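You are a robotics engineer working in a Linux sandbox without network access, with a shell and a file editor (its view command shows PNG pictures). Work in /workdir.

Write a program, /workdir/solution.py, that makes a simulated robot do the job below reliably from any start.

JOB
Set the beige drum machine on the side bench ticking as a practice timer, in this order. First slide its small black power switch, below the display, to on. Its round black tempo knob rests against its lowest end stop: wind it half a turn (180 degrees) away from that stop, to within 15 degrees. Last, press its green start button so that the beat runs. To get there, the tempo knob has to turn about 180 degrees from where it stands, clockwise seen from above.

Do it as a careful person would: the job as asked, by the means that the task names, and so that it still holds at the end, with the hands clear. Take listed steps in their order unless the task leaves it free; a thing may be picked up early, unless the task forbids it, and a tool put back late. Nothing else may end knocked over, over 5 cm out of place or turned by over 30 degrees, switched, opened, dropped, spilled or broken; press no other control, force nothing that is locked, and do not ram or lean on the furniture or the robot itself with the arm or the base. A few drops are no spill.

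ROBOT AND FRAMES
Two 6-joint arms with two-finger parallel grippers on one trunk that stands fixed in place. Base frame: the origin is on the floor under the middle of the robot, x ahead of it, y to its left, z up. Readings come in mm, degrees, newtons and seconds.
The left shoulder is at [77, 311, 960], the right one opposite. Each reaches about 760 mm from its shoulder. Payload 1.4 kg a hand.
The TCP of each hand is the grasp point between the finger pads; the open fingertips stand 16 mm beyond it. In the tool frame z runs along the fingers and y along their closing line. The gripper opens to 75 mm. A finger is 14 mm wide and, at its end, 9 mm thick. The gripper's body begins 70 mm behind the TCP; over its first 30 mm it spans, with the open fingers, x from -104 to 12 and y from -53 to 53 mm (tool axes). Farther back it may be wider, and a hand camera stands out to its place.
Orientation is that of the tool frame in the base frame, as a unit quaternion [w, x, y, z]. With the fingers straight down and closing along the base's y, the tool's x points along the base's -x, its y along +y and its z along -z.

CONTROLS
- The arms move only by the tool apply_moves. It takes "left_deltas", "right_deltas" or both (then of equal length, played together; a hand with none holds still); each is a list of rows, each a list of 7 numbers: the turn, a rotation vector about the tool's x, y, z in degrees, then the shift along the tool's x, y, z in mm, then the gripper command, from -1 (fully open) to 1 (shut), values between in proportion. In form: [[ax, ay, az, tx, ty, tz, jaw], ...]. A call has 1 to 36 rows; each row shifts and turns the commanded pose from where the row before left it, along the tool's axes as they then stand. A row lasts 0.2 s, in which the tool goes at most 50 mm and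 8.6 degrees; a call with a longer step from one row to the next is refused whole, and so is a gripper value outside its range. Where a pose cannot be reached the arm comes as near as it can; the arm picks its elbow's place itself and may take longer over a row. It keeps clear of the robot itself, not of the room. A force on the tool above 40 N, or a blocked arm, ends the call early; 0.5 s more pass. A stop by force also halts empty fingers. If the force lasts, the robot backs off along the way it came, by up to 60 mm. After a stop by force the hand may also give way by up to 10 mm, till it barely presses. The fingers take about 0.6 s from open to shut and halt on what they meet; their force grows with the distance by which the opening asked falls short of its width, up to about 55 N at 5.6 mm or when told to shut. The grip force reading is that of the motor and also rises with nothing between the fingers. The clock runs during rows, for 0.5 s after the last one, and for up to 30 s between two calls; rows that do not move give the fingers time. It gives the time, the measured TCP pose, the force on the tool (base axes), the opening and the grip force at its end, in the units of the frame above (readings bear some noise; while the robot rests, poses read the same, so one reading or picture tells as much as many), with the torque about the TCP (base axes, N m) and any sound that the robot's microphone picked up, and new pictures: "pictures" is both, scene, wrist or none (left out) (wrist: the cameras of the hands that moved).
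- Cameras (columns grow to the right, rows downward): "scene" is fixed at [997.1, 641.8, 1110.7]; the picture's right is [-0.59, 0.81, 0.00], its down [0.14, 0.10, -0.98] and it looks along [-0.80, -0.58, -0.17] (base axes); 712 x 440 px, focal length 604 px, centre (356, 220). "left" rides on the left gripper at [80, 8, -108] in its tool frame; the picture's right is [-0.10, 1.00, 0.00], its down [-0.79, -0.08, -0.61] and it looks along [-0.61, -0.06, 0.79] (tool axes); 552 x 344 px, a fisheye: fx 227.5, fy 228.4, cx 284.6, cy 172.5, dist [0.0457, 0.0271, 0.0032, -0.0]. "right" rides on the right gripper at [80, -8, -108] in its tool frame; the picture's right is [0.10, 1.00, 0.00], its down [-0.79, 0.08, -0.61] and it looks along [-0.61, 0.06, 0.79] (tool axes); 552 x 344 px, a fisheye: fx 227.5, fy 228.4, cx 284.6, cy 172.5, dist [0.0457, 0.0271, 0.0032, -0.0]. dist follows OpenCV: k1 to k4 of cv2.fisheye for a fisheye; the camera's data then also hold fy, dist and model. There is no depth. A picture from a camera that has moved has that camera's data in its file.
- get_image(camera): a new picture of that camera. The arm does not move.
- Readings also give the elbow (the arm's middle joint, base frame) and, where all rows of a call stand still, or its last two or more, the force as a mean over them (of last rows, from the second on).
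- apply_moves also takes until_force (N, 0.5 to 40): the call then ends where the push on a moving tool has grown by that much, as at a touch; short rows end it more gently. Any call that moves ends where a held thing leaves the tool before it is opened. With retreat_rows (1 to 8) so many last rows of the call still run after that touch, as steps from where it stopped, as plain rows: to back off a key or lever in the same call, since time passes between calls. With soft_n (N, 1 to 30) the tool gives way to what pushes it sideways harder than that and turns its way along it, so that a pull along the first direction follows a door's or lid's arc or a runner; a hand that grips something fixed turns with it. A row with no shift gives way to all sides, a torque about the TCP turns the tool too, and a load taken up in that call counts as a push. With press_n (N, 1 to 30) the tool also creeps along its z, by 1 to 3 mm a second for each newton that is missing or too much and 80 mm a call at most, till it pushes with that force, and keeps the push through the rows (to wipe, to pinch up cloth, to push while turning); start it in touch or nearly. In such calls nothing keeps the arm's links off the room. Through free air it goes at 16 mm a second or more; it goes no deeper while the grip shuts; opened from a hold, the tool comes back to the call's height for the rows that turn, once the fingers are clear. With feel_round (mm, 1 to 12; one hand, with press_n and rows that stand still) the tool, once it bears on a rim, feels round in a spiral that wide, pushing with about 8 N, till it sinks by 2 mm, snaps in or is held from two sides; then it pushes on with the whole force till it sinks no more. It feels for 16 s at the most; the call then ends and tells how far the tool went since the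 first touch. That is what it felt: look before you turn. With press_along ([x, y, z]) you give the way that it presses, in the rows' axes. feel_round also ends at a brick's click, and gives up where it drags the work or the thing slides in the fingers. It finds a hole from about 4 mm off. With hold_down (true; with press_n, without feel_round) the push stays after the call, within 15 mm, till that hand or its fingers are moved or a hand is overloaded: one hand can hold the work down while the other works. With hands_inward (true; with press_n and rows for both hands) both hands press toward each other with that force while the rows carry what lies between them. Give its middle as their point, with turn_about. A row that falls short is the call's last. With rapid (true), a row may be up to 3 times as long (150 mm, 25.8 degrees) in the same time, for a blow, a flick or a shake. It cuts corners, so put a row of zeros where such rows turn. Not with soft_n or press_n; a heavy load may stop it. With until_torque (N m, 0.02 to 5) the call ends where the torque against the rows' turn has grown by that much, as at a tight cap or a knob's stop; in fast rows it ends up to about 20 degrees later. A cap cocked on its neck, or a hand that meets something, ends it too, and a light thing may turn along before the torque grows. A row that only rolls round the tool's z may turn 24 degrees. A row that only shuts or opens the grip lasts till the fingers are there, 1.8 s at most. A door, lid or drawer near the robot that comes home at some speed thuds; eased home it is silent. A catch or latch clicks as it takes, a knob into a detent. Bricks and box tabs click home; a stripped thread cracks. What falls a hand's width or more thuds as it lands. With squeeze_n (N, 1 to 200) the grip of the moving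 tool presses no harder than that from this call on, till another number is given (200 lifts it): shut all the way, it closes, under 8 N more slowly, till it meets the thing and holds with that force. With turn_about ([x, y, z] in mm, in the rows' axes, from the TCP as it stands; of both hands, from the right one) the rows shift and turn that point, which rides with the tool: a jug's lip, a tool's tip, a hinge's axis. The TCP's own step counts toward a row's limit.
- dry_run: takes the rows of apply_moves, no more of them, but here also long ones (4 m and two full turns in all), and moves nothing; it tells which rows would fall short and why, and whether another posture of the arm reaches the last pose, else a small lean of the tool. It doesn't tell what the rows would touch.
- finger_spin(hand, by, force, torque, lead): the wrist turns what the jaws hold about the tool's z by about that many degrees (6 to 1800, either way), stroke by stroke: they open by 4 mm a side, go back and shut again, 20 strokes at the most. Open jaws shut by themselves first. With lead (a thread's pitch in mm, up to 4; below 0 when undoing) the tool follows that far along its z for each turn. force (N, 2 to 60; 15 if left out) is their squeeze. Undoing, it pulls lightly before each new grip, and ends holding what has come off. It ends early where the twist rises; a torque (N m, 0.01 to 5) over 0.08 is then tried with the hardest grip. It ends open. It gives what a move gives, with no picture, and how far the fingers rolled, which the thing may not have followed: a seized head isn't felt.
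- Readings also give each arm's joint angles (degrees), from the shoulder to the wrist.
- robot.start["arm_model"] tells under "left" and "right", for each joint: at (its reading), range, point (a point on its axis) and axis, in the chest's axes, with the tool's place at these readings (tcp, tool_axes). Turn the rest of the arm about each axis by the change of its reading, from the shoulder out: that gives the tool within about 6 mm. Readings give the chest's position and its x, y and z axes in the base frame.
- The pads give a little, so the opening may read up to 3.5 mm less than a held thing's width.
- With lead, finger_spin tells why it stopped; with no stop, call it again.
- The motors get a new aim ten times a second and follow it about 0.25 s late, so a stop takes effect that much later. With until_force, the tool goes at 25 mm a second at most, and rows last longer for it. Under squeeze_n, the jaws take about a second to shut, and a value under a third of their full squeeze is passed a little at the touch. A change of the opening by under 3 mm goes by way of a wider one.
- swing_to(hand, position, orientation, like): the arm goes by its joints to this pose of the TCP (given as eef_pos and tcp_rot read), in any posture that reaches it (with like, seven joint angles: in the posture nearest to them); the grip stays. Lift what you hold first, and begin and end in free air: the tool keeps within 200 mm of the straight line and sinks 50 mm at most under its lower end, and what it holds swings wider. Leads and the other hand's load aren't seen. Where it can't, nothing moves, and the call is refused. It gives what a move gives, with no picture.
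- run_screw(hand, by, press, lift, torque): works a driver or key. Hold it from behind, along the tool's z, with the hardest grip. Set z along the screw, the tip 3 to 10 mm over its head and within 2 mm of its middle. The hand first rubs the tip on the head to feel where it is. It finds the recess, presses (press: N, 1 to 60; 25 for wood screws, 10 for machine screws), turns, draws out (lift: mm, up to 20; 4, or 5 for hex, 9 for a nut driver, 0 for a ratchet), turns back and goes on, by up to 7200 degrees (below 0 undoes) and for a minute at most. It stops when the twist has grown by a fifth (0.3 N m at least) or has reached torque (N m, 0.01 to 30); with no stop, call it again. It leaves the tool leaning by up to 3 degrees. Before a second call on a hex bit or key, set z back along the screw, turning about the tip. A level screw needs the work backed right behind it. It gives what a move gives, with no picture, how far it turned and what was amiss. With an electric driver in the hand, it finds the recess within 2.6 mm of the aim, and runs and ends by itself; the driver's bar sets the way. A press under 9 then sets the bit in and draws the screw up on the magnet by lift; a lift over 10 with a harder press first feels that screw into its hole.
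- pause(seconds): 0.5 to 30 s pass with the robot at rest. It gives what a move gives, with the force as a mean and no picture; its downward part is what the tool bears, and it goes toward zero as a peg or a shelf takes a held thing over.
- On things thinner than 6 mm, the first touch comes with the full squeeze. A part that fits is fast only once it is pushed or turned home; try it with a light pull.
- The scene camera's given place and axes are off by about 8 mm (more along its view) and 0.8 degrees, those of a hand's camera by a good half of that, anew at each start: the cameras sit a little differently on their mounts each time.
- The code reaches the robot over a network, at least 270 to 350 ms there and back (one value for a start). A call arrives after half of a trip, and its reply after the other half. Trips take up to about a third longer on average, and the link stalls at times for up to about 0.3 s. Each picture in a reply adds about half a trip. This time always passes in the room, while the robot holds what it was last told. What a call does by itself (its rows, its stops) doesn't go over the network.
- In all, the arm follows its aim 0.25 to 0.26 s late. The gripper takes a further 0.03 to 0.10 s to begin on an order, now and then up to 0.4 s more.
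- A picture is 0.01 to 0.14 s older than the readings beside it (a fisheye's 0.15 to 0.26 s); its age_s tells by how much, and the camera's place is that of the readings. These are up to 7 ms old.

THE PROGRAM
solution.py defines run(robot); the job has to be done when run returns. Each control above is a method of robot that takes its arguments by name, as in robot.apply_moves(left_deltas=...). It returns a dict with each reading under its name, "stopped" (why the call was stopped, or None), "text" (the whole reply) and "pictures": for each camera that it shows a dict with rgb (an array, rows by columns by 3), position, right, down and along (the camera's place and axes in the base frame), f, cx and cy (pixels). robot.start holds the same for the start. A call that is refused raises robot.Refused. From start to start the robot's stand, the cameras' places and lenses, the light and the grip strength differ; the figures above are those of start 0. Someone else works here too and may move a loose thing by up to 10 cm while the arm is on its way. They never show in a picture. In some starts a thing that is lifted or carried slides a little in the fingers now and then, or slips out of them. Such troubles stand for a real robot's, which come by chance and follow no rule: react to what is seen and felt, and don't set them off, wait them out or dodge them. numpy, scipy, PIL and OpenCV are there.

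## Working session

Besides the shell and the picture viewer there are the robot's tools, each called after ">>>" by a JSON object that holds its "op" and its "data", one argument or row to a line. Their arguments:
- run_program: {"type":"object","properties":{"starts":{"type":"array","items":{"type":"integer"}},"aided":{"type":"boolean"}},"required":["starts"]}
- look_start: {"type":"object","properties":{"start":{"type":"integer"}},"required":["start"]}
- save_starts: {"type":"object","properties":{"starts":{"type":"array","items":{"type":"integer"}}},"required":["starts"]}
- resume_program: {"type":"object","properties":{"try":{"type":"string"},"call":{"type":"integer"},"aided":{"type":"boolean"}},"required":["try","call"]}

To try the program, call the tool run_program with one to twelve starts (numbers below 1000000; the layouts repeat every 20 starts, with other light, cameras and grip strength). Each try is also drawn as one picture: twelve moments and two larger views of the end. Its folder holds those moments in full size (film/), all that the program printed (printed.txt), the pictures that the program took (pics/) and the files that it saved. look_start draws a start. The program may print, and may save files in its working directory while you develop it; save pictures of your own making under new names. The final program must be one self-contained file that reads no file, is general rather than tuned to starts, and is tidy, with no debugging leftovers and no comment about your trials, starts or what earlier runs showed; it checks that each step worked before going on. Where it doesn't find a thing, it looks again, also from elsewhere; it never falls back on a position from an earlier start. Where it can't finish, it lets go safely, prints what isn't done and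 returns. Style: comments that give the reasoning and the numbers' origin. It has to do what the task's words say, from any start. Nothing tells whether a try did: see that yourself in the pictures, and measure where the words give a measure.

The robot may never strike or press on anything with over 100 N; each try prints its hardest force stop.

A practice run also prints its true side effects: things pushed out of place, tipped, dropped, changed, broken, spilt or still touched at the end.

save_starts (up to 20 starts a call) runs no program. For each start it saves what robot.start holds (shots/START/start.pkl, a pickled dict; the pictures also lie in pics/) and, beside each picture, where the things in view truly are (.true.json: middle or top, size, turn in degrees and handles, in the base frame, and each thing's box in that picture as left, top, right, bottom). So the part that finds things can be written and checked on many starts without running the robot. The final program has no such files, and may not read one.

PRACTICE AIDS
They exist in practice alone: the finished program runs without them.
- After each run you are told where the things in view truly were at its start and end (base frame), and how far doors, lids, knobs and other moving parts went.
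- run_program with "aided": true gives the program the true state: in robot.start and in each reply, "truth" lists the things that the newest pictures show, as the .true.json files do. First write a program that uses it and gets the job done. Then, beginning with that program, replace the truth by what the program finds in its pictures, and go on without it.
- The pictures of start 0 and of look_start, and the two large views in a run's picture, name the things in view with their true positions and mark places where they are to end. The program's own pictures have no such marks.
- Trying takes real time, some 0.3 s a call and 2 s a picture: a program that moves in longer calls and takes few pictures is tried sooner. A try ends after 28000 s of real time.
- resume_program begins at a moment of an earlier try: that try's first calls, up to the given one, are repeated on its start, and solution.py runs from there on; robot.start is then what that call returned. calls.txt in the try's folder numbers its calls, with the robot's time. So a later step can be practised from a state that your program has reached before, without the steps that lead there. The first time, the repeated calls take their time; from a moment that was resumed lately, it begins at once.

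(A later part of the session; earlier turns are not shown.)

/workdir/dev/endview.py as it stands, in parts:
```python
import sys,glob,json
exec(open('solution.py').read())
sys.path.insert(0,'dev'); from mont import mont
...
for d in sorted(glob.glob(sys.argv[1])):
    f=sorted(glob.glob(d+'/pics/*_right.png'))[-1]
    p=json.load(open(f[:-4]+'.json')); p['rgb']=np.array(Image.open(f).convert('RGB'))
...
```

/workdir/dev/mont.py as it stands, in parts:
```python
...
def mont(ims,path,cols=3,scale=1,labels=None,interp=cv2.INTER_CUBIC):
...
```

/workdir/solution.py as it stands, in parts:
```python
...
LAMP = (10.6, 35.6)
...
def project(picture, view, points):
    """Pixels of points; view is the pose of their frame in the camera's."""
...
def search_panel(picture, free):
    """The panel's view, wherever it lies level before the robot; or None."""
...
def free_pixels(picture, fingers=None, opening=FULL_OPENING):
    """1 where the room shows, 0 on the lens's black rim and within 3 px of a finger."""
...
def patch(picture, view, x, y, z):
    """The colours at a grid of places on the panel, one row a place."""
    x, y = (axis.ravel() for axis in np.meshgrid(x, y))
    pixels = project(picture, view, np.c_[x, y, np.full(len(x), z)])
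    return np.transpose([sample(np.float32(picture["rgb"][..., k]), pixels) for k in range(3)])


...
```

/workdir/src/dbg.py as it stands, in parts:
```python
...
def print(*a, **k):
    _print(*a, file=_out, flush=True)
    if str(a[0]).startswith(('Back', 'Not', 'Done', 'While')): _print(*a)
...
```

View /workdir/pics/m4.png

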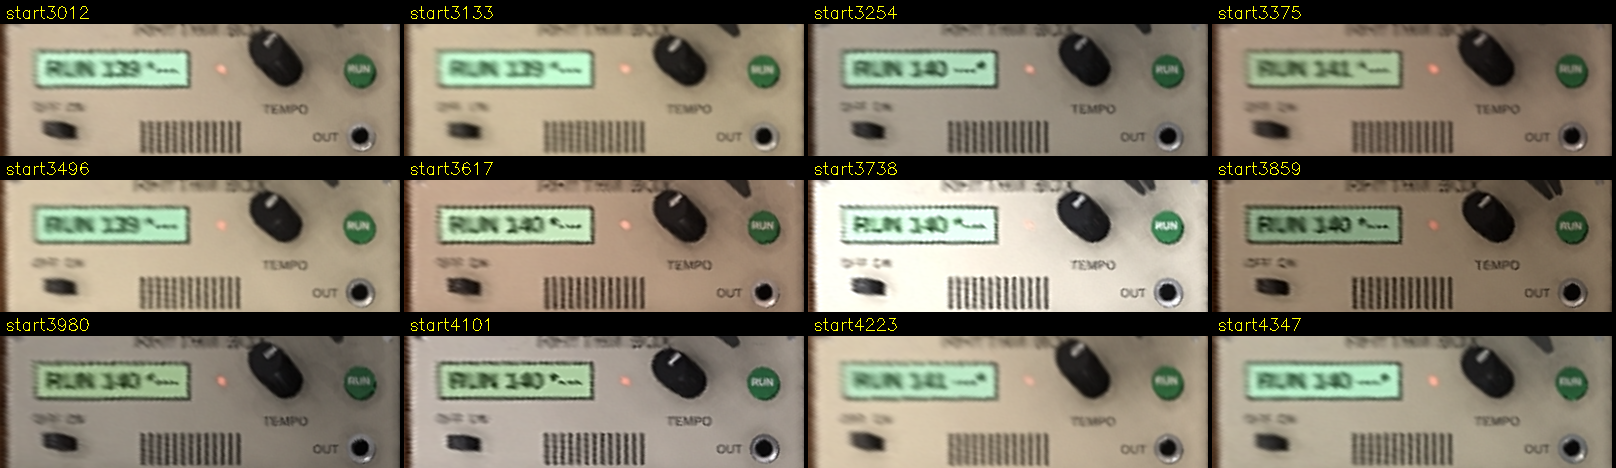

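View /workdir/runs/030_start3133/film.png

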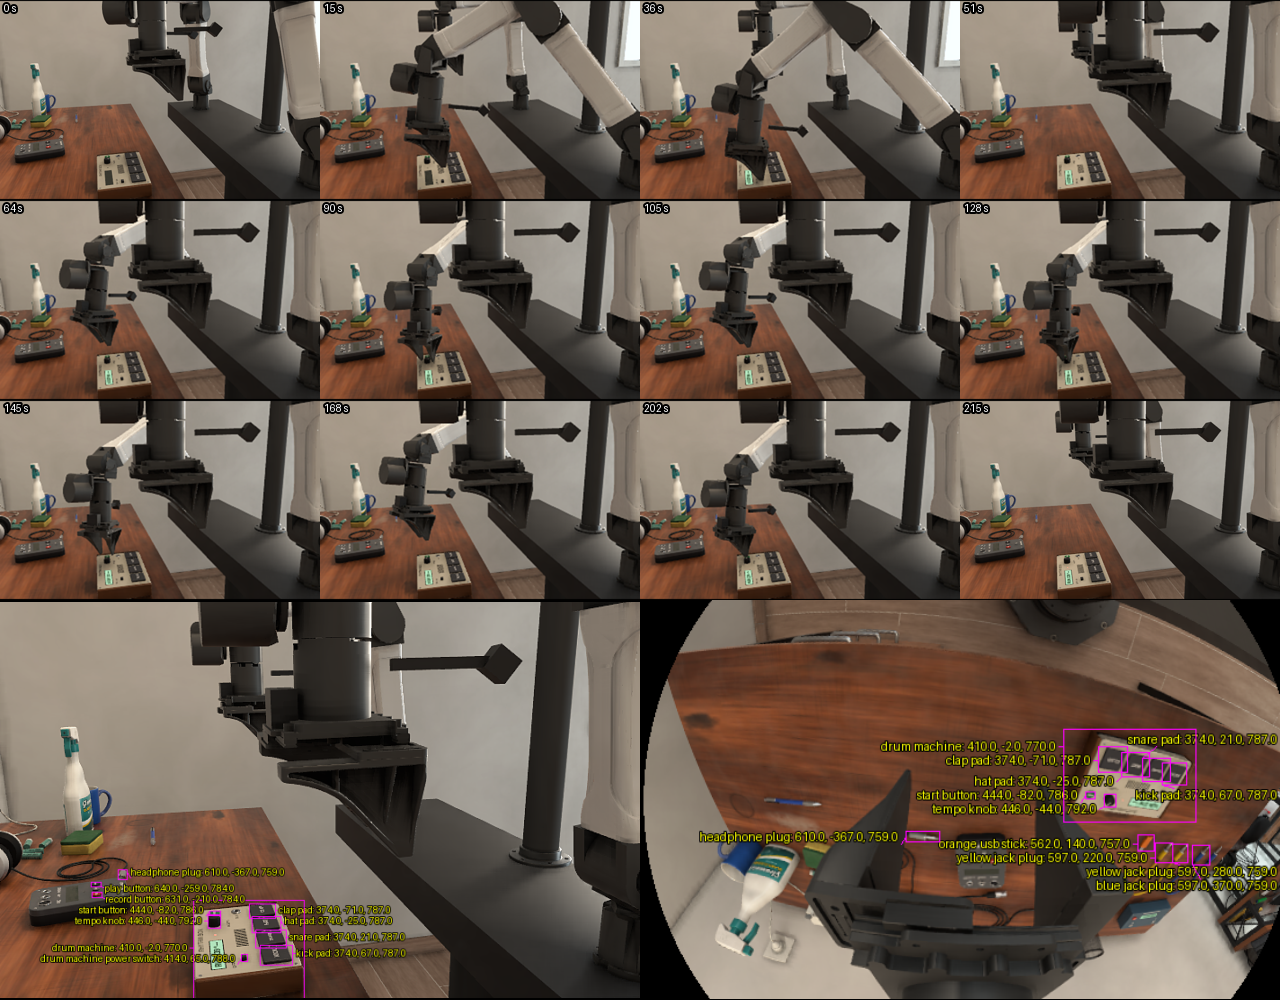

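```bash
cd /workdir && cat > dev/lampm.py <<'E'
import sys,glob,json
exec(open('solution.py').read())
sys.path.insert(0,'dev'); from mont import mont
from PIL import Image
def ratio(p,v):
    span=np.arange(-5,5.1,.25); r=np.hypot(*np.meshgrid(span,span)).ravel()
    red=patch(p,v,LAMP[0]+span,LAMP[1]+span,.5)[:,0]
    return red[r<2.5].mean()/red[r>4].mean(), red[r>4].mean()
def load(f):
    p=json.load(open(f[:-4]+'.json')); p['rgb']=np.array(Image.open(f).convert('RGB')); return p,search_panel(p,free_pixels(p))
def crop(p,v):
    X,Y=np.meshgrid(np.arange(-100,100,.5),np.arange(58,-8,-.5))
    uv=project(p,v,np.dstack([X,Y,0*X+.5])).astype(np.float32)
    return np.pad(cv2.remap(p['rgb'],uv[...,0],uv[...,1],cv2.INTER_CUBIC),((24,0),(0,4),(0,0)))
ims=[];lab=[]
for d,ks in (('030_start3133',(-5,-3,-1)),('030_start3738',(-3,-2,-1)),('023_start1645',(-3,-2,-1))):
    fs=sorted(glob.glob('runs/'+d+'/pics/*_right.png'))
    for k in ks:
        p,v=load(fs[k])
        if v is None: print(d,k,'no fit'); continue
        o=['%.2f(%.0f)'%ratio(p,v)]
        for g in (1.15,1.3):
            q=dict(p,rgb=np.uint8(np.clip(p['rgb']*g,0,255))); o.append('x%.2f: %.2f'%(g,ratio(q,v)[0]))
        print(d,k,*o); ims.append(crop(p,v)); lab.append(d[4:]+' %d'%k)
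mont(ims,'pics/m5.png',3,1,lab)
E
python dev/lampm.py
```

```text
030_start3133 -5 0.78(174) x1.15: 0.78 x1.30: 0.78
030_start3133 -3 0.78(184) x1.15: 0.78 x1.30: 0.78
030_start3133 -1 1.21(188) x1.15: 1.16 x1.30: 1.05
030_start3738 -3 0.74(229) x1.15: 0.75 x1.30: 0.81
030_start3738 -2 0.73(240) x1.15: 0.77 x1.30: 0.82
030_start3738 -1 1.05(236) x1.15: 1.00 x1.30: 1.00
023_start1645 -3 0.81(164) x1.15: 0.80 x1.30: 0.81
023_start1645 -2 0.82(155) x1.15: 0.82 x1.30: 0.82
023_start1645 -1 1.12(190) x1.15: 1.12 x1.30: 1.04
```

View /workdir/pics/m5.png

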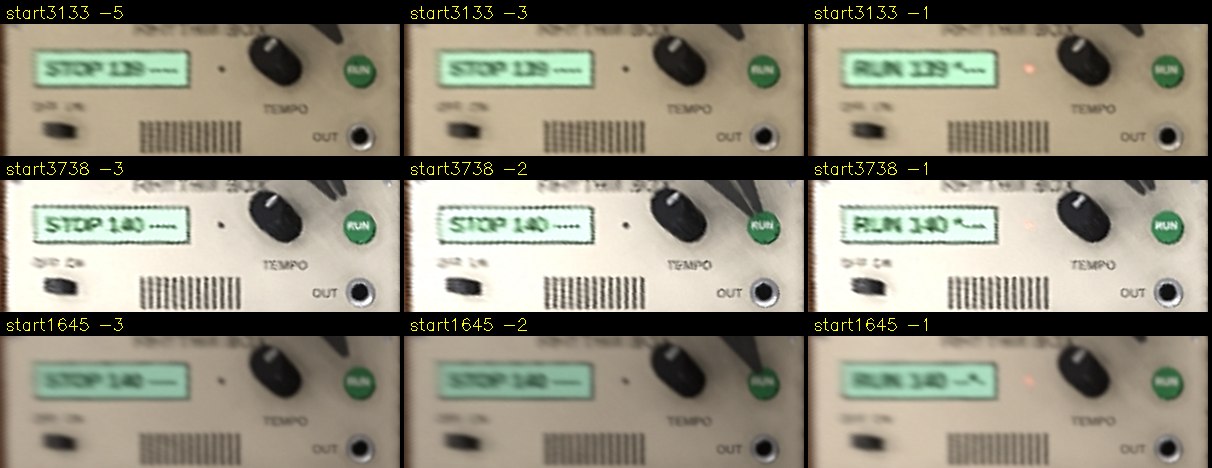

